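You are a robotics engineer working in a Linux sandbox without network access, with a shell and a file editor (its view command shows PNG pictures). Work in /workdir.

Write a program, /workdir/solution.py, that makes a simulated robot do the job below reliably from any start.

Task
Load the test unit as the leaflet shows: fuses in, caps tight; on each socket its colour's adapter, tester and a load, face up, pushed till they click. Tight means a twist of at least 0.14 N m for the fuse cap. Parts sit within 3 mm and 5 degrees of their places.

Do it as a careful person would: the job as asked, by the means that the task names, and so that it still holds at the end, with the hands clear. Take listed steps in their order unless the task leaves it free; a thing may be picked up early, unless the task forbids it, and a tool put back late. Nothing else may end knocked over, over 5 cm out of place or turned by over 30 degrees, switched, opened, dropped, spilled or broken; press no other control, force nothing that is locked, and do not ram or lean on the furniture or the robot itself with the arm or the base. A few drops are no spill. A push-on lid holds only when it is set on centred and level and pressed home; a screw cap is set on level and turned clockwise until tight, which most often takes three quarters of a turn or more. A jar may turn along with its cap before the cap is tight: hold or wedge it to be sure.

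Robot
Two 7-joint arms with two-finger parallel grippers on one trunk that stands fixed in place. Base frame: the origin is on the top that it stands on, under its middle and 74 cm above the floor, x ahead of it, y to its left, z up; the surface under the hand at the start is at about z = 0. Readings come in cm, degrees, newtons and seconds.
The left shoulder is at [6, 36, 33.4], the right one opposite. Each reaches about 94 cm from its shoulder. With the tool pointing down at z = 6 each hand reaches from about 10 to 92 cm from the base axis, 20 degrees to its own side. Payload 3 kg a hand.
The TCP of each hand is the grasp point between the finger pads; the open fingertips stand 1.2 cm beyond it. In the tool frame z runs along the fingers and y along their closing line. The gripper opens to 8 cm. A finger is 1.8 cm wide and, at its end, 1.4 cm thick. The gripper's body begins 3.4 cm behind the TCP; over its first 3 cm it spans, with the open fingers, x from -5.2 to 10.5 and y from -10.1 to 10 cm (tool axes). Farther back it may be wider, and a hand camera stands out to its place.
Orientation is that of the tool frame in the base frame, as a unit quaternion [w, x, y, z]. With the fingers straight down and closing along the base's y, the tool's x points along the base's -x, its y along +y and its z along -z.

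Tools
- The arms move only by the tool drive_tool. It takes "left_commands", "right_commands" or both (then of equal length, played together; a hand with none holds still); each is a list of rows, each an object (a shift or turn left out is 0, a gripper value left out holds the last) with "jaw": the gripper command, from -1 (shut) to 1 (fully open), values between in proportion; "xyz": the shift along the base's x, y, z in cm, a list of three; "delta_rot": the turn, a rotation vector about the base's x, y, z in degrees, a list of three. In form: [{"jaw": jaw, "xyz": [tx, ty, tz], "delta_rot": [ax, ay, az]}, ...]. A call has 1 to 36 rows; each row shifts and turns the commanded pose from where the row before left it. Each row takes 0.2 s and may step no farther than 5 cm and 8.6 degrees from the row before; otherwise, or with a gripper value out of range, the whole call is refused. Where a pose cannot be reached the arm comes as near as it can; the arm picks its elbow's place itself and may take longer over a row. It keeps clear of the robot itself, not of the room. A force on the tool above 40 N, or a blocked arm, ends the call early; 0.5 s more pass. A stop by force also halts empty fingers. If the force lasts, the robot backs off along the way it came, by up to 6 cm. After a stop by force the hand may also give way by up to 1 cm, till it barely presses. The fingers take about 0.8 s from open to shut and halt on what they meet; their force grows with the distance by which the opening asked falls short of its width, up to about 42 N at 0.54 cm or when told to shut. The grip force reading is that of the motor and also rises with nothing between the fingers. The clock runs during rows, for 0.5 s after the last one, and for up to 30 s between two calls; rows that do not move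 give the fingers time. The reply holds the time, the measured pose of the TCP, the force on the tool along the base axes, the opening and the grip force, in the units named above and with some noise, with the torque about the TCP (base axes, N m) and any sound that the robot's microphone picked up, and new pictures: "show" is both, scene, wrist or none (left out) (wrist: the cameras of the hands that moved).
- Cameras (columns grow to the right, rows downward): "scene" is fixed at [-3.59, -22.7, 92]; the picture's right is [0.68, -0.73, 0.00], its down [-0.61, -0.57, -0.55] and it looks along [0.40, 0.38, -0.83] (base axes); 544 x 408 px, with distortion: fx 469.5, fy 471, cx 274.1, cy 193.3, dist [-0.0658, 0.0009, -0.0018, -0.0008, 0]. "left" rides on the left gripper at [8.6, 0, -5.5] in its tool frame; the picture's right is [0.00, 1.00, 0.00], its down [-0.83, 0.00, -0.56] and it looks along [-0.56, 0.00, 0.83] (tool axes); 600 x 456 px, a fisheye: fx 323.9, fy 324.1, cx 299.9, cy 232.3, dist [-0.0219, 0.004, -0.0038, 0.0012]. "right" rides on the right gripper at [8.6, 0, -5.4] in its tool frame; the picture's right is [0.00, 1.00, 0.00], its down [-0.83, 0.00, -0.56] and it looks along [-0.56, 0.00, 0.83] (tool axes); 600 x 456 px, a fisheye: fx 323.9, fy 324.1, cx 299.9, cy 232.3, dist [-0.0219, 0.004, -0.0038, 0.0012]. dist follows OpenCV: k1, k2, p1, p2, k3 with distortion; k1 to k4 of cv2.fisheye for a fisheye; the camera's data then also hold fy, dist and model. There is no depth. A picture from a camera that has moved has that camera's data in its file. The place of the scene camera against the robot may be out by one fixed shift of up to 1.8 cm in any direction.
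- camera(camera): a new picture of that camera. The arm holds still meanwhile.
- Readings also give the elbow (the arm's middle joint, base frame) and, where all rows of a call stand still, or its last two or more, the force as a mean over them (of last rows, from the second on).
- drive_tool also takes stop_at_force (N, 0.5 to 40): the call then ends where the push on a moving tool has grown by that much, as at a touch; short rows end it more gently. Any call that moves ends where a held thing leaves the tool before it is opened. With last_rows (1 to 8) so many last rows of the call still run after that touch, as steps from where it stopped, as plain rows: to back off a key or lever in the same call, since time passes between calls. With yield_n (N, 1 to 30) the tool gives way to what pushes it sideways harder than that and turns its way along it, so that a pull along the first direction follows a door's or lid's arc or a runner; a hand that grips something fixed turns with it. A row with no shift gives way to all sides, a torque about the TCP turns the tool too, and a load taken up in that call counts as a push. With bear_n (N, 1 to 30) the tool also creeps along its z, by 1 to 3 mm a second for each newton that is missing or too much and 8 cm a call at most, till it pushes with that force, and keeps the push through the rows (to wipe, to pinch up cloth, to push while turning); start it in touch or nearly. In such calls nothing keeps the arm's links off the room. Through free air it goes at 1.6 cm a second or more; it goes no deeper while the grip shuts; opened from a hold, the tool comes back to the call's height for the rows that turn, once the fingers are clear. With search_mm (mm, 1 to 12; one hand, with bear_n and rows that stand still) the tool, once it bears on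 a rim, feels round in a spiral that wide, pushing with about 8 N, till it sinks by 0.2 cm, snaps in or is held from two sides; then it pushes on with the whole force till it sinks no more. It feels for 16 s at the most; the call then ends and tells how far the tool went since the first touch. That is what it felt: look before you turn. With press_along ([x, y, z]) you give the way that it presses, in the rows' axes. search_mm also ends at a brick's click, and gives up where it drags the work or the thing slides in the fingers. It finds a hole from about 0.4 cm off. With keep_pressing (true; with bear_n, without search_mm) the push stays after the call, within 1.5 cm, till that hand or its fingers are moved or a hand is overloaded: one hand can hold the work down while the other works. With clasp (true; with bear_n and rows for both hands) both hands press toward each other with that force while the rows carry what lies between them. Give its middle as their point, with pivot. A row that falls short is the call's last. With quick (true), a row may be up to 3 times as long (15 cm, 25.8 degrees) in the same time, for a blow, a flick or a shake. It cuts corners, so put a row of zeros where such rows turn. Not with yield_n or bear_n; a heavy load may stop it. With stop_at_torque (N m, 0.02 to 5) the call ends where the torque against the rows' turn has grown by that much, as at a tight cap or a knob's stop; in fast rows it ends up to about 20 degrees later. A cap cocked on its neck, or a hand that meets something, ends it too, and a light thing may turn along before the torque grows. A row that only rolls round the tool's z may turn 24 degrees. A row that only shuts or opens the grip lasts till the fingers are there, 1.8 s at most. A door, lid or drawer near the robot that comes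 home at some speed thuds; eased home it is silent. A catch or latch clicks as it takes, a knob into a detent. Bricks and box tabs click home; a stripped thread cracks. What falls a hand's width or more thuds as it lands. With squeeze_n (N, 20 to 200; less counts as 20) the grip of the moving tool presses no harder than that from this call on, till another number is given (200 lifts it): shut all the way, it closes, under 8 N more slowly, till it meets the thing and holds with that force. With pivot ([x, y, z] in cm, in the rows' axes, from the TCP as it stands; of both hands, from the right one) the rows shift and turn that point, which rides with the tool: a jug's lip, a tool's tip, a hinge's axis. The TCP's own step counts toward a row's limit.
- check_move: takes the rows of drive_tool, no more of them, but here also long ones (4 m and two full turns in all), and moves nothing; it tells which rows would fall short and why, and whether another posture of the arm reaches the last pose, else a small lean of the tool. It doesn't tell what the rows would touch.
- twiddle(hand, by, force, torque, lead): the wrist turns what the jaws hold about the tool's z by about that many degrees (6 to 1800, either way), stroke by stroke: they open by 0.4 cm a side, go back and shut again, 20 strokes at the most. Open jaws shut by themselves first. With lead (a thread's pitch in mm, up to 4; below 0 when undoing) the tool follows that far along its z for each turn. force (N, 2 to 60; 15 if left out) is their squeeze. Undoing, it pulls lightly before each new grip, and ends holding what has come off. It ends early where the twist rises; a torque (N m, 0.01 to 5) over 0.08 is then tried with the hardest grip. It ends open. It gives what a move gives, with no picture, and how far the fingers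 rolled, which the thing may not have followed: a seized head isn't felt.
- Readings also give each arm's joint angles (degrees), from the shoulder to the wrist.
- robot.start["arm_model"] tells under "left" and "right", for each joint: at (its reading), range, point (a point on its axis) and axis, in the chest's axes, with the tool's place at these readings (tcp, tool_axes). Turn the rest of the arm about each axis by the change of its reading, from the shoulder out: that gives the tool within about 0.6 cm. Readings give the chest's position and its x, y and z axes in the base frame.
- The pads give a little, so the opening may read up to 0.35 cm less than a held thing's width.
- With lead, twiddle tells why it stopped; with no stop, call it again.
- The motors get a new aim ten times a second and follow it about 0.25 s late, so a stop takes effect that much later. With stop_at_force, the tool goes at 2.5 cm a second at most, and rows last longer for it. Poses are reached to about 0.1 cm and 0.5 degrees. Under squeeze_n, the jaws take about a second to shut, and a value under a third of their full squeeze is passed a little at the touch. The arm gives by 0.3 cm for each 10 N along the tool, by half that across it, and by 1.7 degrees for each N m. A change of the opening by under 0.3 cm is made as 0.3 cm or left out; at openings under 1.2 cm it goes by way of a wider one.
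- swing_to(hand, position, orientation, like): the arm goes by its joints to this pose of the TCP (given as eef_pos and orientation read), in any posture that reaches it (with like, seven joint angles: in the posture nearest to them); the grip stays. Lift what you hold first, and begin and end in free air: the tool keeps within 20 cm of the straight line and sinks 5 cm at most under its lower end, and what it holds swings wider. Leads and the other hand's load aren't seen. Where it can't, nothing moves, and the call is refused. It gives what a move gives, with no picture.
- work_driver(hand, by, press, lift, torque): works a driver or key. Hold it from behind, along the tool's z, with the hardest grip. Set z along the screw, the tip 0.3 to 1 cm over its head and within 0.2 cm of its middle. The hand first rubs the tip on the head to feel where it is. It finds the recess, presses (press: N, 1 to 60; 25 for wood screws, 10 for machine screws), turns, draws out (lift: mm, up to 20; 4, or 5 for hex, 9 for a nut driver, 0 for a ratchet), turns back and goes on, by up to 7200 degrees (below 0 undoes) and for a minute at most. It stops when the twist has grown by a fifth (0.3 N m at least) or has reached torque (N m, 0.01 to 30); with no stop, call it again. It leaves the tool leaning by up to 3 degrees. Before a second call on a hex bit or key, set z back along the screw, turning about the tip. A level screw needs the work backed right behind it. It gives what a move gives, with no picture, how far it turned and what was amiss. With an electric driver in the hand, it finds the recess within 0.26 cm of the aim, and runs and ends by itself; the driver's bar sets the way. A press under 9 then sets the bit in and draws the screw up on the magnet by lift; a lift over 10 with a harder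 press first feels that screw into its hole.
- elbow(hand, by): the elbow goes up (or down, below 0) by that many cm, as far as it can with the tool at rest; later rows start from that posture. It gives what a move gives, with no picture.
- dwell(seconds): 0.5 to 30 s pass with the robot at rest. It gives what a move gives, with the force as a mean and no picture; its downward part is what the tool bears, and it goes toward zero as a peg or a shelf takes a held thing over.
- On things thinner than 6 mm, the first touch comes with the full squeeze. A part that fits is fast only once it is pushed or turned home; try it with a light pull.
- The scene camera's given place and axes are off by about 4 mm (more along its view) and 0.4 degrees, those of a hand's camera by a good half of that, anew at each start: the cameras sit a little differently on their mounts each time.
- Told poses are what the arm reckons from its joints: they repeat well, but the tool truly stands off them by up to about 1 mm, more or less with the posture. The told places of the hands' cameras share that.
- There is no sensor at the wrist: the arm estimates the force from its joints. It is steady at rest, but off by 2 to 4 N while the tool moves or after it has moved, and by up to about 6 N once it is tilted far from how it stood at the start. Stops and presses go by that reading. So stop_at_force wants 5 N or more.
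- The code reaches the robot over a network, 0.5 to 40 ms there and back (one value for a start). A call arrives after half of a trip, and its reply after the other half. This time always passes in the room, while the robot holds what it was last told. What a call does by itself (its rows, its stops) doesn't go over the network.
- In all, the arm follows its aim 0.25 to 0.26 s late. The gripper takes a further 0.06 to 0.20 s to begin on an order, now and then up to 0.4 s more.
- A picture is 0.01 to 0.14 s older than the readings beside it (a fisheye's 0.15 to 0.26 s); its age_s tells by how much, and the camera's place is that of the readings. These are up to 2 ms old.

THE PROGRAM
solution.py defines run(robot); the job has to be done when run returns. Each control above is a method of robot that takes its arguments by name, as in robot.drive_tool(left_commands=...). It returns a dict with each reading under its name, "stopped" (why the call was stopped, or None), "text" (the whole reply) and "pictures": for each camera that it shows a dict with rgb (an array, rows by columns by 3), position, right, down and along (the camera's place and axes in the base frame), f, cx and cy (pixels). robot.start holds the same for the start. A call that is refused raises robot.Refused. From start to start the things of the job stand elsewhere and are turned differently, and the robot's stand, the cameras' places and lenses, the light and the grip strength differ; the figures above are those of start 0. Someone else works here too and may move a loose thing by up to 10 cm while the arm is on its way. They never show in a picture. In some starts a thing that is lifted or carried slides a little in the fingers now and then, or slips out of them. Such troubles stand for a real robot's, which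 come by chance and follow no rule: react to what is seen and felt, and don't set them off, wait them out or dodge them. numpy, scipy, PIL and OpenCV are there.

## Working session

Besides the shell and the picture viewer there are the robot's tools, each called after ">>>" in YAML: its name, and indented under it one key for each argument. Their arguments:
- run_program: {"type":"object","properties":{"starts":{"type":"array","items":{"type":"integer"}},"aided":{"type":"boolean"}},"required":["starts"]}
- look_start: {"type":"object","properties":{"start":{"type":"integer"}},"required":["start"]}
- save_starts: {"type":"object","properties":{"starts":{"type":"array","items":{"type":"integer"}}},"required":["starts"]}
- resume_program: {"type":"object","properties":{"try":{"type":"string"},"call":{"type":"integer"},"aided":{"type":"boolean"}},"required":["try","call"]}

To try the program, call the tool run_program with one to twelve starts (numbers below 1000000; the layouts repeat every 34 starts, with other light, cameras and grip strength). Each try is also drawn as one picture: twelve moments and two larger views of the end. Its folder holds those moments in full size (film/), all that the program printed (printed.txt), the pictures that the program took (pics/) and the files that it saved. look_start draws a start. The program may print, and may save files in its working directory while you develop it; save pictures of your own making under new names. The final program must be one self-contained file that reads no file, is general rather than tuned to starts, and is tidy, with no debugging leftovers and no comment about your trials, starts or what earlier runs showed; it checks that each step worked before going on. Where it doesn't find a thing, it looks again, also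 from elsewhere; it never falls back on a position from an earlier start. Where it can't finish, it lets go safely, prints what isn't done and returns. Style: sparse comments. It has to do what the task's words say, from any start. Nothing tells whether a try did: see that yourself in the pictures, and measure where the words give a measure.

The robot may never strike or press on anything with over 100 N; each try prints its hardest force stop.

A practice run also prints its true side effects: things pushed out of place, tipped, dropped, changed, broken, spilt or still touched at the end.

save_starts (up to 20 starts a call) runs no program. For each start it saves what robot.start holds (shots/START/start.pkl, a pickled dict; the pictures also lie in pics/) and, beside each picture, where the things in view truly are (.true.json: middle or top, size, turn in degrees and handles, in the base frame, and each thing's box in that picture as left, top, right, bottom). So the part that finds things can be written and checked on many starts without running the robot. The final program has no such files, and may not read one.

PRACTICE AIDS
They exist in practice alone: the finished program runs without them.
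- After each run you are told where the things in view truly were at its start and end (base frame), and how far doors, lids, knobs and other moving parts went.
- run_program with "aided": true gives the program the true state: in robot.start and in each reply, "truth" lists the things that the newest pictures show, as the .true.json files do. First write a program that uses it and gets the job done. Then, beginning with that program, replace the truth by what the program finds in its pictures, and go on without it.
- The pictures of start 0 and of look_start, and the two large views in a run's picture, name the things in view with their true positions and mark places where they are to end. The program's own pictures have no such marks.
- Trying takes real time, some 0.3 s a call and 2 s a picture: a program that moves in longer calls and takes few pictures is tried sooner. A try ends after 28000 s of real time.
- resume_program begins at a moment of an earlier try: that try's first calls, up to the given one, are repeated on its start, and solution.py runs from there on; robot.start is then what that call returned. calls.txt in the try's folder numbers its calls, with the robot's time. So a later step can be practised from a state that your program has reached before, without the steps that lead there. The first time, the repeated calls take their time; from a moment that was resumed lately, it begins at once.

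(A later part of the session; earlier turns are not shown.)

View /workdir/v/a.png

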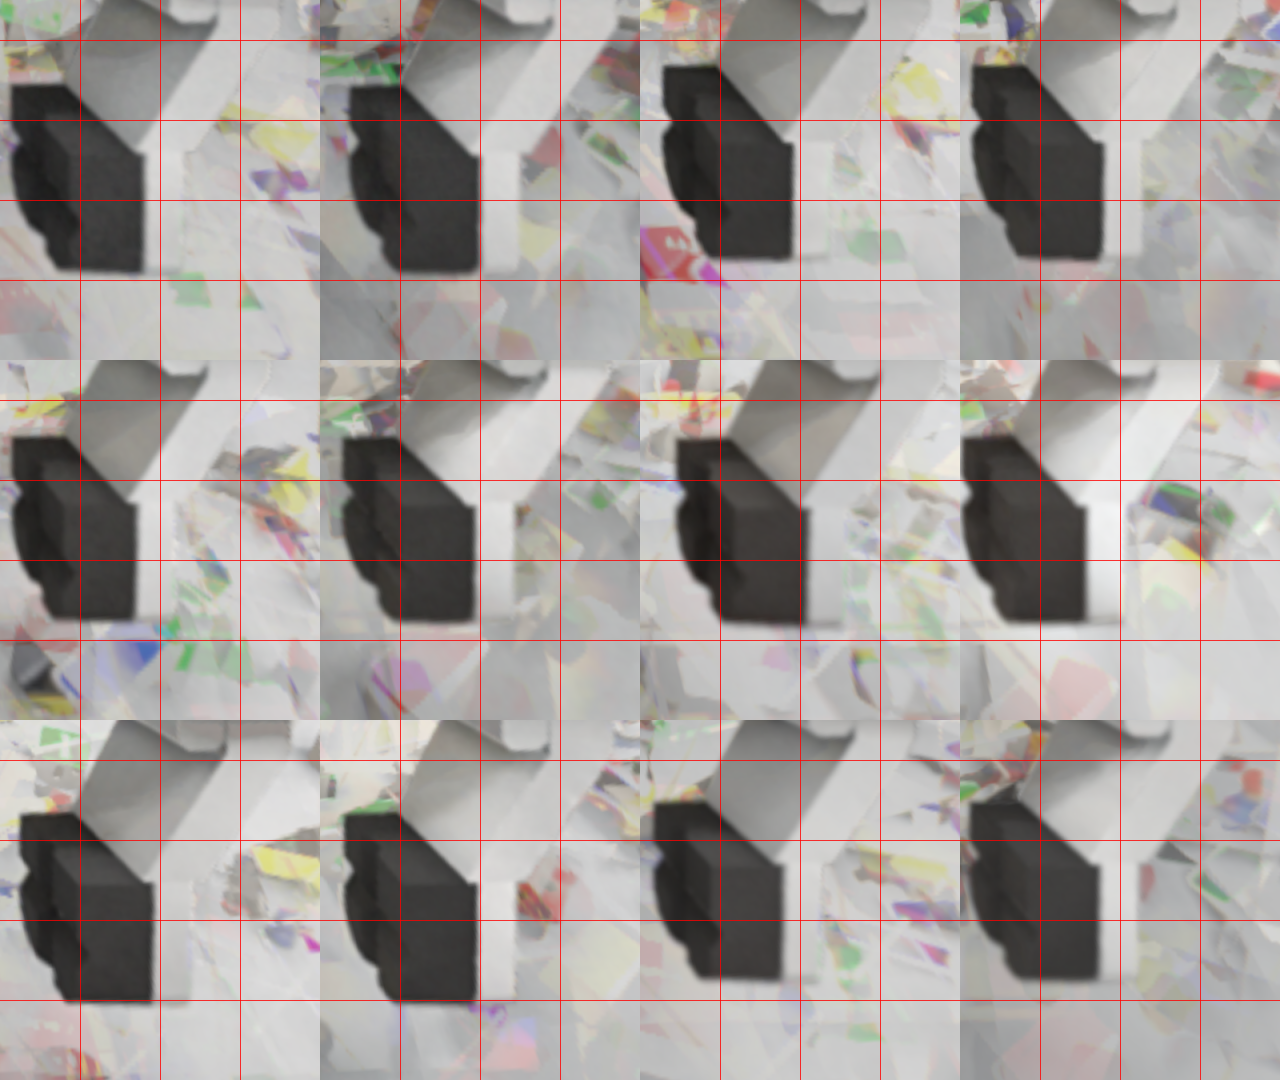

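```bash
cd /workdir && ls && wc -l src/*.py && cat src/a_head.py src/b_view.py
```

```text
__pycache__
ba.pkl
ba.py
base.py
base2.py
built.py
cal.pkl
devtail.py
dist.py
e1.py
e2.py
fitunit.py
ik2.py
kin.py
kin2.py
ld.py
lst.py
m2.py
meas.py
mk.py
pics
runs
shots
solution.py
src
start0
t1.py
t2.py
t3.py
tools.py
unitfit.pkl
v
vis.py
   88 src/a_head.py
  130 src/b_view.py
  123 src/c_shape.py
   99 src/m_arm.py
  440 total
"""Loads the adapter test unit: fuses, caps, adapters, testers and loads, in that order.

Lengths are in cm and angles in degrees. A tool pose is (x, y, z, yaw, pitch): at yaw and pitch 0
the fingers point down and close along y; pitch leans the wrist away from the hand's camera.
"""
import itertools

import cv2
import numpy as np
from scipy import ndimage
from scipy.optimize import least_squares
from scipy.spatial.transform import Rotation, Slerp

COLOURS = ("red", "yellow", "green", "blue")
HUES = {"red": (357, 14), "yellow": (48, 13), "green": (135, 35), "blue": (222, 20), "gold": (41, 12)}
DOWN = np.diag([-1.0, 1.0, -1.0])
CAMERA_IN_TOOL = np.array([8.6, 0.0, -5.45])
WRIST = 21.0

# The unit's frame lies on the table, under the middle of the row of socket faces; x points into it.
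CHANNEL_Y = (11.25, 3.75, -3.75, -11.25)
PORT_Z = 3.18
HOLDER_X = 4.7
HOLDER_Z = 6.48


class Failed(Exception):
    pass


def turn(axis, degrees):
    return Rotation.from_euler(axis, degrees, degrees=True).as_matrix()


def wrap(degrees, period=360):
    return (degrees + period / 2) % period - period / 2


def ramp(value, low, high):
    return np.clip((value - low) / (high - low), 0, 1)


def unit_vector(v):
    return v / (np.linalg.norm(v, axis=-1, keepdims=True) + 1e-12)


def grid(*axes):
    return np.stack(np.meshgrid(*axes, indexing="ij"), -1)


class Frame:
    """A rigid pose; calling it maps local points to the parent's axes."""

    def __init__(self, origin=(0, 0, 0), axes=np.eye(3)):
        self.origin, self.axes = np.array(origin, float), np.array(axes, float)

    @staticmethod
    def flat(x, y, z=0.0, yaw=0.0):
        return Frame((x, y, z), turn("z", yaw))

    @staticmethod
    def tool(pose):
        return Frame(pose[:3], turn("z", pose[3]) @ turn("y", pose[4]) @ DOWN)

    def __call__(self, points):
        return np.asarray(points) @ self.axes.T + self.origin

    def __matmul__(self, other):
        return Frame(self(other.origin), self.axes @ other.axes)

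    def inverse(self):
        return Frame(-self.origin @ self.axes, self.axes.T)

    def local(self, points):
        return (np.asarray(points) - self.origin) @ self.axes

    def nudged(self, step):
        return self @ Frame(step[:3], Rotation.from_rotvec(step[3:6], degrees=True).as_matrix())

    @property
    def yaw(self):
        return np.degrees(np.arctan2(self.axes[1, 0], self.axes[0, 0]))

    @property
    def tilt(self):
        return np.degrees(np.arccos(np.clip(self.axes[2, 2], -1, 1)))


class View:
    """A picture, white-balanced, with its camera and a mask of the pixels that the hand leaves free."""

    def __init__(self, picture, opening=8.0, mount=Frame()):
        self.told = Frame(picture["position"], np.transpose([picture[k] for k in ("right", "down", "along")]))
        self.camera = self.told @ mount
        self.focal = np.array([picture["f"], picture["fy"]])
        self.centre = np.array([picture["cx"], picture["cy"]])
        self.dist = picture["dist"]
        self.fisheye = picture["model"] == "fisheye"
        rgb = picture["rgb"].astype(np.float32)
        self.free = self.hand_mask(rgb.shape[:2], opening)
        table = self.pixel(grid(np.arange(8, 62), np.arange(-70, 70), [0])[:, :, 0])
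        table = self.sample(rgb, table)[self.sees(table)]
        table = table[(np.ptp(table, axis=1) < 0.3 * table.max(1)) & (table.min(1) > 40)]
        if len(table) > 50:
            rgb *= 140 / np.median(table.mean(1)) / np.median(table / table.mean(1, keepdims=True), 0)
        self.rgb = cv2.GaussianBlur(rgb, (0, 0), 0.6)
        self.maps = {}

    def pixel(self, points, camera=None):
        return self.lens((camera or self.camera).local(points))

    def lens(self, points):
        k, xy, depth = self.dist, points[..., :2], points[..., 2]
        radius = np.sqrt(xy[..., 0] ** 2 + xy[..., 1] ** 2) + 1e-9
        if self.fisheye:
            a = np.arctan2(radius, depth)
            scale = a * (1 + a * a * (k[0] + a * a * (k[1] + a * a * (k[2] + a * a * k[3])))) / radius
        else:
            a = np.minimum(radius / np.maximum(depth, 1e-3), 1.5)
            scale = a * (1 + a * a * (k[0] + a * a * k[1])) / radius
        return xy * scale[..., None] * self.focal + self.centre

    def hand_mask(self, shape, opening):
        """2 where the hand leaves the view free, 1 at the fingers and 0 elsewhere."""
        free = np.full(shape, 2, np.uint8)
        if self.fisheye:
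            camera = Frame(CAMERA_IN_TOOL, turn("y", -34.25) @ turn("z", 90))
            for low, high in hand_boxes(opening)[:4]:
                box = grid(*[np.linspace(a - 0.1, b + 0.1, 7) for a, b in zip(low, high)]).reshape(-1, 3)
                cv2.fillConvexPoly(free, cv2.convexHull(self.pixel(box, camera).astype(np.int32)), 1)
            edge = self.pixel(np.linspace((1.5, -14, -3.3), (1.5, 14, -3.3), 30), camera)
            cv2.fillPoly(free, [np.vstack([edge, [[900, 900], [-300, 900]]]).astype(np.int32)], 0)
            rows, columns = np.indices(shape)
            free[np.hypot(columns - self.centre[0], rows - self.centre[1]) > 335] = 0
        free[[0, 1, -2, -1]] = free[:, [0, 1, -2, -1]] = 0
        return free

    def sees(self, pixels, level=2):
        return self.sample(self.free, pixels) >= level

    def colour(self, name):
        """How much each pixel has the named colour, from 0 to 255."""
        if not self.maps:
            hue, saturation, value = cv2.split(cv2.cvtColor(self.rgb, cv2.COLOR_RGB2HSV))
            saturation *= value / (value + 8)
            maps = {key: ramp(saturation, 0.3, 0.5) * ramp(abs(wrap(hue - middle)), 1.5 * width, width)
                    for key, (middle, width) in HUES.items()}
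            maps["dark"] = ramp(value, 95, 65) * ramp(saturation, 0.5, 0.35)
            maps["plain"] = ramp(value, 30, 50) * ramp(saturation, 0.4, 0.28)
            self.maps = {key: np.uint8(255 * image) for key, image in maps.items()}
        return self.maps[name]

    @staticmethod
    def sample(image, pixels):
        if not pixels.size:
            return np.zeros(pixels.shape[:-1] + image.shape[2:], image.dtype)
        flat = np.float32(pixels).reshape(-1, pixels.shape[-2], 2)
        return cv2.remap(image, flat, None, cv2.INTER_LINEAR).reshape(pixels.shape[:-1] + image.shape[2:])


def hand_boxes(opening):
    """The hand as boxes (low and high corner) in tool axes: fingers, body, block, camera and wrist."""
    half, boxes = opening / 2, []
    for side in (-1, 1):
        for inner, outer, back, front, x in ((0, 1.4, -1.0, 1.2, 0.9), (0.8, 2.6, -3.4, -1.0, 1.1)):
            ys = sorted((side * (half + inner), side * (half + outer)))
            boxes.append(((-x, ys[0], back), (x, ys[1], front)))
    return boxes + [((-1.6, -10.1, -5.4), (1.6, 10.1, -3.4)), ((-2.6, -10.1, -10.4), (2.6, 10.1, -5.4)),
                    ((-5.2, -1.5, -9.0), (-2.6, 1.5, -4.8)), ((7.0, -1.5, -8.2), (11.0, 1.5, -4.1)),
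                    ((2.6, -1.5, -9.4), (7.0, 1.5, -6.6)), ((-5.0, -5.0, -22.0), (5.0, 5.0, -10.4))]


def plan_view(views, names, points):
    """Mean colour maps over the views that see the given points, and how many do."""
    total, seen = np.zeros((len(names),) + points.shape[:-1], np.float32), 0
    for view in views:
        pixels = view.pixel(points)
        free = view.sees(pixels)
        total += [view.sample(view.colour(name), pixels) * free for name in names]
        seen = seen + np.float32(free)
    return total / (255 * np.maximum(seen, 1)), seen


def stamp(boxes, yaw, cell):
    """A kernel that takes the weighted means over boxes (weight, x0, x1, y0, y1), turned by yaw."""
    n = int(max(np.hypot(max(-x0, x1), max(-y0, y1)) for _, x0, x1, y0, y1 in boxes) / cell) + 1
    x, y = np.moveaxis(grid(*[np.arange(-n, n + 1) * cell] * 2) @ turn("z", yaw)[:2, :2], -1, 0)
    kernel = np.zeros(x.shape, np.float32)
    for weight, x0, x1, y0, y1 in boxes:
        inside = ramp(np.minimum.reduce([x - x0, x1 - x, y - y0, y1 - y]), -cell / 2, cell / 2)
        kernel += weight * inside / inside.sum()
    return kernel


# The colour patch on each socket and the label behind each holder: x from, x to, half width, height.
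UNIT_MARKS = ((0.22, 1.66, 2.48, 5.22), (6.56, 7.92, 2.81, 5.72))


def find_unit(views):
    """The unit's rough frame from its eight colour marks, and a score up to 1."""
    cell = 0.4
    xs, ys = np.arange(20, 75, cell), np.arange(-70, 70, cell)
    best = (0, None)
    for view in views:
        layers = [plan_view([view], COLOURS, grid(xs, ys, [z])[:, :, 0])[0] for *_, z in UNIT_MARKS]
        for yaw in range(-30, 31, 3):
            score = 0
            for maps, (x0, x1, half, _) in zip(layers, UNIT_MARKS):
                for layer, y in zip(maps, CHANNEL_Y):
                    boxes = [(1, x0, x1, y - half, y + half), (-0.5, x1 + 0.6, x1 + 2.4, y - half, y + half),
                             (-0.5, x0 - 2.4, x0 - 0.6, y - half, y + half)]
                    score = score + ramp(cv2.filter2D(layer, -1, stamp(boxes, yaw, cell)), 0, 1) / 8
            i, j = np.unravel_index(score.argmax(), score.shape)
            if score[i, j] > best[0]:
                best = (score[i, j], Frame.flat(xs[i], ys[j], 0, yaw))
    return best
```

```bash
cd /workdir && cat src/c_shape.py src/m_arm.py
```

```text
# What is larger inside an outline than outside, as weights of red, green and blue; "any" has no sign.
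SIGNALS = {"red": (1, -0.5, -0.5), "yellow": (0.5, 0.5, -1), "green": (-0.5, 1, -0.5), "blue": (-0.5, -0.5, 1),
           "gold": (0.7, 0.3, -1), "dark": (-0.33, -0.33, -0.33), "any": (0.33, 0.33, 0.33)}


class Shape:
    """Points on a thing's edges. An edge shows when just one of the two faces beside it is turned to the camera."""

    def __init__(self):
        self.samples, self.signless = np.zeros((0, 6, 3)), np.zeros(0, bool)

    def edge(self, a, b, faces, inside, signal, at=None):
        a, b = np.array(a, float), np.array(b, float)
        count = max(1, round(np.linalg.norm(b - a) / 0.3))
        at = np.linspace(0, 1, count + 2)[1:-1] if at is None else at
        rows = [(a + t * (b - a), unit_vector(b - a), *faces, inside, SIGNALS[signal]) for t in at]
        self.samples = np.concatenate([self.samples, rows])
        self.signless = np.r_[self.signless, [signal == "any"] * len(rows)]
        return self

    def mark(self, low, high, normal, signal, sign=1):
        """A flat rectangle on a face; with sign -1 the signal lies round it."""
        first, second = np.flatnonzero(np.equal(normal, 0))
        corners = np.array([low, low, high, high], float)
        corners[1, first], corners[3, first] = high[first], low[first]
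        for a, b in zip(corners, np.roll(corners, -1, 0)):
            middle = (a + b) / 2
            self.edge(a, b, (normal, (0, 0, 0)), middle + sign * (corners.mean(0) - middle), signal)
        return self

    def prism(self, section, axis, low, high, signal, ends=("solid", "solid")):
        """A convex body along an axis. An end is solid, a border to another colour, or left out."""
        along, ring = np.eye(3)[axis], np.insert(section, axis, 0, 1)
        after = np.roll(ring, -1, 0)
        normals = unit_vector(np.cross(after - ring, along))
        normals *= np.sign((normals * ring).sum(1))[:, None]
        middle = along * (low + high) / 2
        for a, b, before, normal in zip(ring, after, np.roll(normals, 1, 0), normals):
            self.edge(a + low * along, a + high * along, (before, normal), middle, signal)
            for end, place, sign in zip(ends, (low, high), (-1, 1)):
                if end:
                    face, inside = (sign * along, middle) if end == "solid" else ((0, 0, 0), (a + b) / 2 + middle)
                    self.edge(a + place * along, b + place * along, (normal, face), inside, signal)
        return self

    def match(self, view, frame, reach, level):
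        """Looks across each edge that should show for the step in the picture that belongs to it."""
        points, tangents, first, second, inside, weights = np.moveaxis(self.samples, 1, 0)
        sight = frame.local((0, 0, 0)) - points
        pixels = view.lens(frame(points))
        shows = (((first * sight).sum(1) > 0) != ((second * sight).sum(1) > 0)) & view.sees(pixels, level)
        points, pixels, weights, signless = points[shows], pixels[shows], weights[shows], self.signless[shows]
        across = unit_vector(view.lens(frame(points + 0.01 * tangents[shows])) - pixels)[:, ::-1] * (1, -1)
        across *= np.where(((view.lens(frame(inside[shows])) - pixels) * across).sum(1) < 0, -1, 1)[:, None]
        offsets = np.arange(-reach - 1.5, reach + 1.6, 0.5)
        line = view.sample(view.rgb, pixels[:, None] + offsets[:, None] * across[:, None])
        signal, light = (line * weights[:, None]).sum(2), line.mean(2)
        step = signal[:, 4:] - signal[:, :-4]
        step[signless] = abs(step[signless])
        before, peak, after, offsets = step[:, :-2], step[:, 1:-1], step[:, 2:], offsets[3:-3]
        contrast = peak / (light[:, 3:-3] + 25) * ((peak >= before) & (peak > after))
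        best = np.arange(len(points)), (np.sqrt(contrast.clip(0)) / (1 + (offsets / reach) ** 2)).argmax(1)
        before, peak, after = before[best], peak[best], after[best]
        offset = offsets[best[1]] + 0.25 * (before - after) / np.minimum(before - 2 * peak + after, -1e-6)
        trust = ramp(contrast[best], 0.015, 0.06)
        return points, across, pixels + (offset * (trust > 0))[:, None] * across, trust


def fit(shape, views, place, spread, reaches=(6, 3, 2), level=2, start=None):
    """Fits a shape's edges to the views. place(step, view) is its frame in the camera's axes.

    Returns the step, which is expected to lie within the spread, and the share of edges that were found.
    """
    step, spread = np.zeros(len(spread)) if start is None else np.array(start, float), np.array(spread, float)
    for reach in reaches:
        found = [shape.match(view, place(step, view), reach, level) for view in views]
        trust = np.concatenate([match[3] for match in found])
        if len(trust) < 12:
            return step, 0.0

        def misses(step):
            return np.concatenate([((view.lens(place(step, view)(points)) - target) * across).sum(1)
                                   for view, (points, across, target, _) in zip(views, found)])

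        miss = misses(step)
        slopes = np.transpose([(misses(step + 1e-3 * d) - miss) * 1e3 for d in np.diag(spread)])
        change = np.zeros(len(step))
        for _ in range(5):
            weighted = slopes.T * trust / (1 + ((miss + slopes @ change) / (0.3 * reach)) ** 2) / 2
            change = -np.linalg.solve(weighted @ slopes + np.eye(len(step)), weighted @ miss + step / spread)
        step = step + change * spread
    return step, float(np.mean(trust * ramp(abs(miss + slopes @ change), 1.6, 0.8)))


def rounded(half_width, half_height, radius):
    angles = np.radians(np.arange(4)[:, None] * 90 + np.linspace(0, 90, 4 if radius else 1)).ravel()
    middles = np.repeat([(1, 1), (-1, 1), (-1, -1), (1, -1)], len(angles) // 4, 0)
    return middles * (half_width - radius, half_height - radius) + radius * np.c_[np.cos(angles), np.sin(angles)]


def circle(radius):
    angles = np.radians(np.arange(0, 360, 15))
    return radius * np.c_[np.cos(angles), np.sin(angles)]


def unit_shape(channels=range(4)):
    shape = Shape()
    for channel, (x0, x1, half, z) in itertools.product(channels, UNIT_MARKS):
        y = CHANNEL_Y[channel]
        shape.mark((x0, y - half, z), (x1, y + half, z), (0, 0, 1), COLOURS[channel])
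    return shape


def calibrate(views, unit):
    """The unit's frame and the error of the camera's mount, from views at different turns of the hand."""
    def place(step, view):
        return view.told.nudged(step[4:]).inverse() @ unit.nudged([*step[:3], 0, 0, step[3]])

    spread = (1, 1, 0.2, 2) + (0.2,) * 3 + (0.2,) * 3
    step, support = fit(unit_shape(), views, place, spread, (14, 8, 4, 3, 2, 2))
    return unit.nudged([*step[:3], 0, 0, step[3]]), Frame().nudged(step[4:]), support


class Arm:
    """One arm. Rows are steps from the commanded pose, so that pose is kept here as `aim`."""

    def __init__(self, robot, side):
        self.robot, self.side, self.reply = robot, side, robot.start
        model = robot.start["arm_model"][side]
        x, y, self.height = np.add(model["point"][0], robot.start["chest position"])
        self.shoulder = np.array([x, y])
        self.sense = np.sign(model["axis"][0][2])
        self.roll_range = np.sort(-self.sense * np.array(model["range"][6]))
        self.aim = self.frame
        self.mount = Frame()

    def read(self, name):
        return self.reply[f"{self.side}_{name}"]

    @property
    def frame(self):
        w, x, y, z = self.read("orientation")
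        return Frame(self.read("eef_pos"), Rotation.from_quat([x, y, z, w]).as_matrix())

    @property
    def pose(self):
        closing, along = self.aim.axes[:, 1], self.aim.axes[:, 2]
        yaw = np.degrees(np.arctan2(-closing[0], closing[1]))
        return np.r_[self.aim.origin, yaw, np.degrees(np.arctan2(-along @ turn("z", yaw)[:, 0], -along[2]))]

    def look(self):
        picture = self.robot.camera(camera=self.side)["pictures"][self.side]
        view = View(picture, self.read("grip_width"), self.mount)
        view.tool = self.frame
        return view

    def polar(self, pose):
        """The pose as the wrist's radius and bearing from the shoulder, height, roll and pitch."""
        x, y = (Frame.tool(pose)((0, 0, -WRIST))[:2] - self.shoulder)
        bearing = np.degrees(np.arctan2(y, x))
        middle = self.roll_range.mean()
        return np.array([np.hypot(x, y), bearing, pose[2], wrap(pose[3] - bearing - middle) + middle, pose[4]])

    def reaches(self, pose):
        tool = Frame.tool(pose)
        span = np.r_[self.shoulder, self.height] - tool((0, 0, -WRIST))
        span -= 8.8 * unit_vector(span - tool.axes[:, 2] * (span @ tool.axes[:, 2]))
        roll = self.polar(pose)[3]
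        return 21.3 < np.linalg.norm(span) < 70 and self.roll_range[0] + 10 < roll < self.roll_range[1] - 10

    def arc(self, start, goal):
        """Poses that take the wrist round the shoulder, which keeps it out of the arm's dead zone."""
        poses = []
        for radius, bearing, z, roll, pitch in np.linspace(self.polar(start), self.polar(goal), 25)[1:]:
            lean = turn("z", bearing + roll)[:2, 0] * WRIST * np.sin(np.radians(pitch))
            poses.append(np.r_[self.shoulder + radius * turn("z", bearing)[:2, 0] - lean, z, bearing + roll, pitch])
        return poses

    def rows(self, poses, step=4.8):
        """Evenly filled rows along the polyline through the poses, and the frame they end in."""
        frames = [self.aim] + [p if isinstance(p, Frame) else Frame.tool(p) for p in poses]
        places = np.array([f.origin for f in frames])
        turns = Rotation.from_matrix([f.axes for f in frames])
        cost = np.maximum(np.linalg.norm(np.diff(places, axis=0), axis=1) / step,
                          np.degrees((turns[1:] * turns[:-1].inv()).magnitude()) / 8.4)
        clock = np.r_[0, np.cumsum(np.where(cost > 1.2, np.ceil(cost), cost + 1e-6))]
        ticks = np.linspace(0, clock[-1], int(np.ceil(clock[-1] - 1e-3)) + 1 + (clock[-1] <= 1e-3))
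        places = np.transpose([np.interp(ticks, clock, c) for c in places.T])
        turns = Slerp(clock, turns)(ticks)
        steps = zip(np.diff(places, axis=0), (turns[1:] * turns[:-1].inv()).as_rotvec(degrees=True))
        return [{"xyz": shift.tolist(), "delta_rot": spin.tolist()} for shift, spin in steps]

    def can_follow(self, poses):
        rows = self.rows(poses, step=12)
        reply = self.robot.check_move(**{f"{self.side}_commands": rows[:36]})
        return "every row is in reach" in reply["text"]

    def send(self, rows, **options):
        """Plays the rows and returns why they ended early, or None."""
        for first in range(0, len(rows), 36):
            start, chunk = self.aim, rows[first:first + 36]
            self.reply = self.robot.drive_tool(**{f"{self.side}_commands": chunk}, **options)
            for row in chunk:
                spin = Rotation.from_rotvec(row.get("delta_rot", (0, 0, 0)), degrees=True).as_matrix()
                self.aim = Frame(self.aim.origin + row.get("xyz", 0), spin @ self.aim.axes)
            stopped = self.reply["stopped"] or ("out of reach" if "out of reach" in self.reply["text"] else None)
            if stopped and "stop_at_force" in options and "now the measured" not in stopped:
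                way = unit_vector(self.aim.origin - start.origin)
                self.aim = Frame(start.origin + way * ((self.frame.origin - start.origin) @ way), start.axes)
            elif stopped or "bear_n" in options:
                self.aim = self.frame
            if stopped:
                return stopped
        return None

    def move(self, *poses, step=4.8, opening=None, rest=0, **options):
        rows = self.rows(poses, step) + [{}] * rest
        if opening is not None:
            rows[0]["jaw"] = opening / 4 - 1
        return self.send(rows, **options)
```

```bash
cd /workdir && cat ld.py e2.py devtail.py mk.py ba.py
```

```text
import glob,sys,types
def source(): return ''.join(open(f).read() for f in sorted(glob.glob('/workdir/src/*.py')))
open('/workdir/built.py','w').write(source())
sys.path.insert(0,'/workdir')
from built import *
import pickle,time,json
from tools import montage
np.set_printoptions(precision=2,suppress=True,linewidth=200)
def rec(run):
    f=open(glob.glob(f'/workdir/runs/{run}*/rec.pkl')[0] if '_' not in run else f'/workdir/runs/{run}/rec.pkl','rb'); out=[]
    while True:
        try: n,k,d=pickle.load(f)
        except EOFError: return out
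        for p in (d.get('pictures') or {}).values(): p['rgb']=cv2.imdecode(p['rgb'],1)
        out.append((n,k,d))
def pics(R): return [p for n,k,d in R if n=='camera' for p in d['pictures'].values()]
def show(v,rot=True):
    im=np.uint8(np.clip(v.rgb*(.6+.2*v.free[...,None]),0,255))[...,::-1]
    return cv2.rotate(im,cv2.ROTATE_180) if rot else im.copy()
def truths(R,upto=None):
    T={}
    for n,k,d in R[:upto]:
        for t in d.get('truth') or []: T[(t['name'],tuple(t['centre']))]=t
    return list(T.values())
def survey(run,n=9):
    R=rec(run); idx=[i for i,r in enumerate(R) if r[0]=='camera'][:n]
    return [View(list(R[i][2]['pictures'].values())[0]) for i in idx],truths(R,idx[-1]+1),R
RUNS=sorted([p.split('/')[-2] for p in glob.glob('/workdir/runs/02[45]*/rec.pkl')],key=lambda r:int(r.split('start')[1]))
def looks(run,skip=9):
    R=rec(run); last=R[0][2]; out=[]
    for i,(n,k,d) in enumerate(R):
        if 'time' in d: last=d
        if n=='camera':
            h=k['camera']; w,x,y,z=last[h+'_orientation']
            out.append((d['pictures'][h],Frame(last[h+'_eef_pos'],Rotation.from_quat([x,y,z,w]).as_matrix()),last[h+'_grip_width'],last.get('truth')))
    return out[skip:]
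SURVEY = [(-5, -30, 32, 30, 20), (-22, -28, 32, 15, 24), (-22, -9, 32, 0, 24), (-5, -14, 27, 65, 12), (-5, -6, 32, 0, 20),
          (-5, 14, 27, -65, 12), (-22, 9, 32, 0, 24), (-22, 28, 32, -15, 24), (-5, 30, 32, -30, 20)]
def eye(unit,x,y,z,yaw,pitch):
    yaw+=unit.yaw
    return np.r_[unit((x,y,z))-Frame.tool((0,0,0,yaw,pitch))(CAMERA_IN_TOOL),yaw,pitch]
def run(robot):
    robot=Recorder(robot)
    sc,unit=find_unit([View(p) for p in robot.start['pictures'].values()])
    arms=sorted((Arm(robot,s) for s in ('left','right')),key=lambda a:np.linalg.norm(a.shoulder-unit.origin[:2]))
    arm,idle=arms
    out=np.sign(idle.shoulder[1])
    for a in (idle,arm):
        r,b,z,roll,p=a.polar(a.pose)
        way=[np.r_[a.shoulder+min(r,42)*turn('z',b)[:2,0],35,0,0]]
        if a is idle: way+=a.arc(way[0],np.r_[a.shoulder+36*turn('z',35*out)[:2,0],38,0,0])
        a.move(*way)
    for v in SURVEY:
        arm.move(*arm.arc(arm.pose,eye(unit,*v)),rest=1); arm.look()
    uy=round(unit.origin[1]/10)*10
    G={'cartridge fuse':(3.4,2.6,20,0),'fuse cap':(2.4,4.4,42,0),'power adapter':(2.1,5.8,200,1.6),'usb tester':(1.4,4,200,1.4),'load resistor':(1.5,4.2,200,1.0)}
    def T(i): return robot.last['truth'][i]
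    def st(i): t=T(i); return '%s yaw %s tilt %s'%(t['centre'],t['yaw'],t['tilt'])
    def rel(i):
        t=T(i); return 'rel %s tilt %s w %.2f'%(arm.frame.local(t['centre']),t['tilt'],arm.read('grip_width'))
    tr=robot.last['truth']; todo=[]
    for name,(z,w,sq,back) in G.items():
        c=[]
        for i,t in enumerate(tr):
            if t['name']!=name: continue
            yaw=t['yaw']+90 if back else 0
            if arm.reaches(np.r_[t['centre'][:2],13,yaw,0]) and t['centre'][0]<40 and t['centre'][0]>15:
                c.append((min(np.linalg.norm(np.subtract(u['centre'],t['centre'])[:2]) for u in tr if u is not t),i))
        todo+=[i for d,i in sorted(c)[::-1][:2 if name in('cartridge fuse',) else 1]]
    for i in todo:
        name=T(i)['name']; z,w,sq,back=G[name]
        for k in range(3):
            t=T(i); yaw=wrap(t['yaw']+90) if back else 0
            g=np.r_[np.array(t['centre'][:2])-turn('z',yaw)[:2,0]*back,z,yaw,0]; up=lambda g,z:np.r_[g[:2],z,g[3:]]
            if not arm.reaches(up(g,13)): break
            arm.move(up(arm.pose,max(13,arm.pose[2])),*arm.arc(up(arm.pose,max(13,arm.pose[2])),up(g,13)),opening=w,rest=1)
            if T(i)['centre']!=t['centre']: print('MOVED at 13',name,t['centre'],st(i)); continue
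            arm.look()
            arm.move(up(g,6.3),rest=1)
            arm.look()
            if T(i)['centre']!=t['centre']: print('MOVED at 6',name,t['centre'],st(i)); continue
            s=arm.move(g,stop_at_force=8)
            if T(i)['centre']!=t['centre']: print('MOVED at grasp',name,t['centre'],st(i),s); continue
            break
        else: continue
        if not arm.reaches(up(g,13)): continue
        arm.send([{'jaw':-1}],squeeze_n=sq); arm.look(); line=[name,st(i),rel(i)]; r0=arm.frame.local(T(i)['centre'])
        over=np.r_[46,uy+3.75,13,0,0]
        lost=False
        for way in (lambda:[up(g,13)],lambda:arm.arc(arm.pose,over),lambda:arm.arc(arm.pose,up(g,13)),lambda:[up(g,z+1)]):
            s=arm.move(*way(),rest=1); line.append(rel(i)); 
            if np.linalg.norm(arm.frame.local(T(i)['centre'])-r0)>.17 or s: line.append('<<SLID %s at %s'%(s,arm.frame.origin)); arm.look()
            elif len(line)==5: arm.look()
            if np.linalg.norm(arm.frame.local(T(i)['centre'])-r0)>2.5: lost=True; break
        if not lost: arm.move(g,stop_at_force=7)
        arm.send([{'jaw':w/4-1}]); arm.move(up(arm.pose,14),rest=1); line.append(st(i))
        if lost: arm.look()
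        print(' | '.join(line) if any('SLID' in l for l in line) else ' | '.join([line[0],line[1],line[2],line[-1]]))


import pickle as _pk, time as _tm
np.set_printoptions(precision=2, suppress=True, linewidth=220)
class Recorder:
    def __init__(s, robot):
        s.r = robot; s.start = robot.start; s.Refused = robot.Refused; s.f = open('rec.pkl', 'wb'); s.n = 0; s.last = robot.start; s.t0 = _tm.time()
        s.put('start', {}, robot.start)
    def put(s, name, k, reply):
        d = dict(reply)
        if d.get('pictures'):
            d['pictures'] = {c: dict(p, rgb=cv2.imencode('.png', p['rgb'], [cv2.IMWRITE_PNG_COMPRESSION, 1])[1]) for c, p in d['pictures'].items()}
        _pk.dump((name, k, d), s.f); s.f.flush()
    def __getattr__(s, name):
        def call(**k):
            s.n += 1
            try: reply = getattr(s.r, name)(**k)
            except s.r.Refused as e:
                s.put(name, k, {'refused': str(e)}); print('   REFUSED', name, e); raise
            s.put(name, k, reply)
            if 'time' in reply: s.last = reply
            odd = [l[:220] for l in reply.get('text', '').split('\n') if 'out of reach' in l or (l.startswith('stopped') and 'as was asked' not in l) or l.startswith('heard')]
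            if odd and name != 'check_move': print('   [%d] t=%s' % (s.n, reply.get('time')), odd)
            return reply
        return call
import sys,glob
src=''.join(open(f).read() for f in sorted(glob.glob('/workdir/src/*.py')))
if sys.argv[1]=='final': out=src.rstrip()+'\n'
else: out=src+open('/workdir/devtail.py').read()+'\n'+open('/workdir/'+sys.argv[1]).read()
open('/workdir/solution.py','w').write(out); compile(out,'solution.py','exec'); print(len(out.split('\n')),'lines')
from ld import *
import built
D=dict(px0=.22,px1=1.66,phw=2.48,pz=5.3,lx0=6.56,lx1=7.92,lhw=2.81,lz=5.8,
 aw=2.2,ah=1.4,ar=.45,al=5.0,ac=3.75,apw=.62,aph=.25,apz=0,
 tw=1.2,th=.8,tr=.2,tl=5.4,s0=-4.1,s1=-.7,sw=.8,tpw=.62,tph=.25,tpz=0,
 lw=1.4,lh=1.0,ll=4.0,cr=1.4,ch=2.8,fr=.5,fh=3.8)
K=list(D)
def mk(kind,col,d):
    class S(Shape):
        def edge(s,a,b,faces,inside,signal,at=None):
            if at is None:
                key=(kind,s.n); s.n+=1
                if key not in CNT: CNT[key]=max(1,round(np.linalg.norm(np.subtract(b,a))/.3))
                at=np.linspace(0,1,CNT[key]+2)[1:-1]
            return Shape.edge(s,a,b,faces,inside,signal,at)
    s=S(); s.n=0; g=types.SimpleNamespace(**d)
    if kind=='unit':
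        for c,y in zip(COLOURS,CHANNEL_Y):
            s.mark((g.px0,y-g.phw,g.pz),(g.px1,y+g.phw,g.pz),(0,0,1),c); s.mark((g.lx0,y-g.lhw,g.lz),(g.lx1,y+g.lhw,g.lz),(0,0,1),c)
    if kind=='adapter':
        sec=rounded(g.aw,g.ah,g.ar)
        s.prism(sec,0,-g.ac,0,col,('border','solid')).prism(sec,0,-g.al,-g.ac,'any',('solid',None)).mark((-g.al,-g.apw,g.apz-g.aph),(-g.al,g.apw,g.apz+g.aph),(-1,0,0),'dark')
    if kind=='tester':
        s.prism(rounded(g.tw,g.th,g.tr),0,-g.tl,0,col).mark((g.s0,-g.sw,g.th),(g.s1,g.sw,g.th),(0,0,1),col,-1).mark((-g.tl,-g.tpw,g.tpz-g.tph),(-g.tl,g.tpw,g.tpz+g.tph),(-1,0,0),col,-1)
    if kind=='load':
        s.prism(rounded(g.lw,g.lh,0),0,-g.ll,0,'gold')
    if kind=='cap': s.prism(circle(g.cr),2,0,g.ch,'dark')
    if kind=='fuse': s.prism(circle(g.fr),2,0,g.fh,'any')
    return s
CNT={}
KIND={'cartridge fuse':'fuse','fuse cap':'cap','power adapter':'adapter','usb tester':'tester','load resistor':'load'}
def tframe(t):
    k=KIND[t['name']]; c=np.array(t['centre'])
    if k in('fuse','cap'): return Frame.flat(c[0],c[1],0)
    f=Frame.flat(*c,t['yaw']+90); return Frame(f(({'adapter':1.7,'tester':2.1,'load':1.4}[k],0,0)),f.axes)
def tcolour(t,V):
    k=KIND[t['name']]
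    if k not in('adapter','tester'): return None
    f=tframe(t); P=f([[[-1,0,1.4],[-3,1,1.4]]] if k=='adapter' else [[[-4.9,0,.8],[-4.9,.5,.8]]])
    return COLOURS[plan_view(V,COLOURS,P)[0].sum((1,2)).argmax()]
if __name__=='__main__':
    cal=pickle.load(open('cal.pkl','rb')); ST=[]
    for r in RUNS:
        V,T,R=survey(r); u,m=cal[r]
        objs=[['unit',None,Frame.flat(*u.origin[:2],0,u.yaw),None]]+[[KIND[t['name']],tcolour(t,V),tframe(t),t] for t in T]
        ST.append([r,Frame(),objs,T]); del V
    for it,reach in enumerate((8,4,3,2,2)):
        SH={}
        def shapes(kind,col):
            if (kind,col) not in SH:
                pre={'unit':('p','lx','lhw','lz'),'adapter':('a',),'tester':('t','s'),'load':('lw','lh','ll'),'cap':('c',),'fuse':('f',)}[kind]
                ks=[k for k in K if k.startswith(pre) and not (kind=='load' and k=='lhw')]
                SH[kind,col]=(mk(kind,col,D),{k:mk(kind,col,{**D,k:D[k]+1e-3}).samples[:,0] for k in ks})
            return SH[kind,col]
        HD=np.zeros((len(K),len(K))); gD=np.zeros(len(K)); back=[]; stat={}
        for st in ST:
            r,m,objs,T=st; V,_,R=survey(r)
            for p,f,w,tr in looks(r):
                if w>2.2 and abs(w-round(w*5)/5)<.08 and f.origin[2]>5 and w>1.5:
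                    v=View(p,w); v.tr=tr; v.near=f.origin; V.append(v)
            n=len(K)+6+3*len(objs); H=np.zeros((n,n)); g=np.zeros(n)
            for j,(kind,col,F,t) in enumerate(objs):
                s,ds=shapes(kind,col)
                for v in V:
                    if hasattr(v,'tr') and t is not None and not any(q['centre']==t['centre'] for q in v.tr): continue
                    if np.linalg.norm(F.origin-v.told.origin)>(40 if kind=='unit' else 34): continue
                    def pl(x): return (v.told@m).nudged(x[:6]).inverse()@F.nudged([x[6],x[7],0,0,0,x[8]])
                    P,A,Tg,w=s.match(v,pl(np.zeros(9)),reach,2)
                    if len(P)<8: continue
                    idx=np.array([np.flatnonzero((s.samples[:,0]==p).all(1))[0] for p in P])
                    res=lambda x,P=P:((v.lens(pl(x)(P))-Tg)*A).sum(1)
                    r0=res(np.zeros(9)); J=[(res(np.zeros(9),Q[idx])-r0)*1e3 for Q in ds.values()]+[(res(e*1e-3)-r0)*1e3 for e in np.eye(9)]
                    J=np.array(J); ii=[K.index(k) for k in ds]+list(range(len(K),len(K)+6))+list(range(len(K)+6+3*j,len(K)+9+3*j))
                    W=J*w/(1+(r0/(.3*reach))**2); H[np.ix_(ii,ii)]+=W@J.T; g[ii]+=W@r0; stat.setdefault(kind,[]).append(np.median(abs(r0)))
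            k=len(K); mv=np.r_[m.origin,Rotation.from_matrix(m.axes).as_rotvec(degrees=True)]
            H[k:,k:]+=np.diag(np.r_[[25*4]*6,[4,4,.3]*len(objs)]); g[k:k+6]+=100*mv
            A=np.linalg.inv(H[k:,k:]); HD+=H[:k,:k]-H[:k,k:]@A@H[k:,:k]; gD+=g[:k]-H[:k,k:]@A@g[k:]; back.append((A,H[k:,:k],g[k:]))
        pri=np.array([1e9 if k in('px0',) else 300 for k in K])
        d=-np.linalg.solve(HD+np.diag(pri),gD)*(it>0)
        for k,x in zip(K,d): D[k]+=x
        for st,(A,B,g) in zip(ST,back):
            x=-A@(g+B@d); st[1]=st[1].nudged(x[:6])
            for j,o in enumerate(st[2]): o[2]=o[2].nudged([*x[6+3*j:8+3*j],0,0,0,x[8+3*j]])
        print(it,{k:round(float(np.median(v)),2) for k,v in stat.items()},flush=True)
    print({k:round(float(v),3) for k,v in D.items()})
    for r,m,objs,T in ST:
        e={k:np.mean([tframe(o[3]).local(o[2].origin)[:2] for o in objs if o[0]==k],0) for k in('fuse','cap','adapter','tester','load')}
        print(r,objs[0][2].origin[:2],m.origin,Rotation.from_matrix(m.axes).as_rotvec(degrees=True),*e.values())
    pickle.dump(ST,open('ba.pkl','wb'))
```

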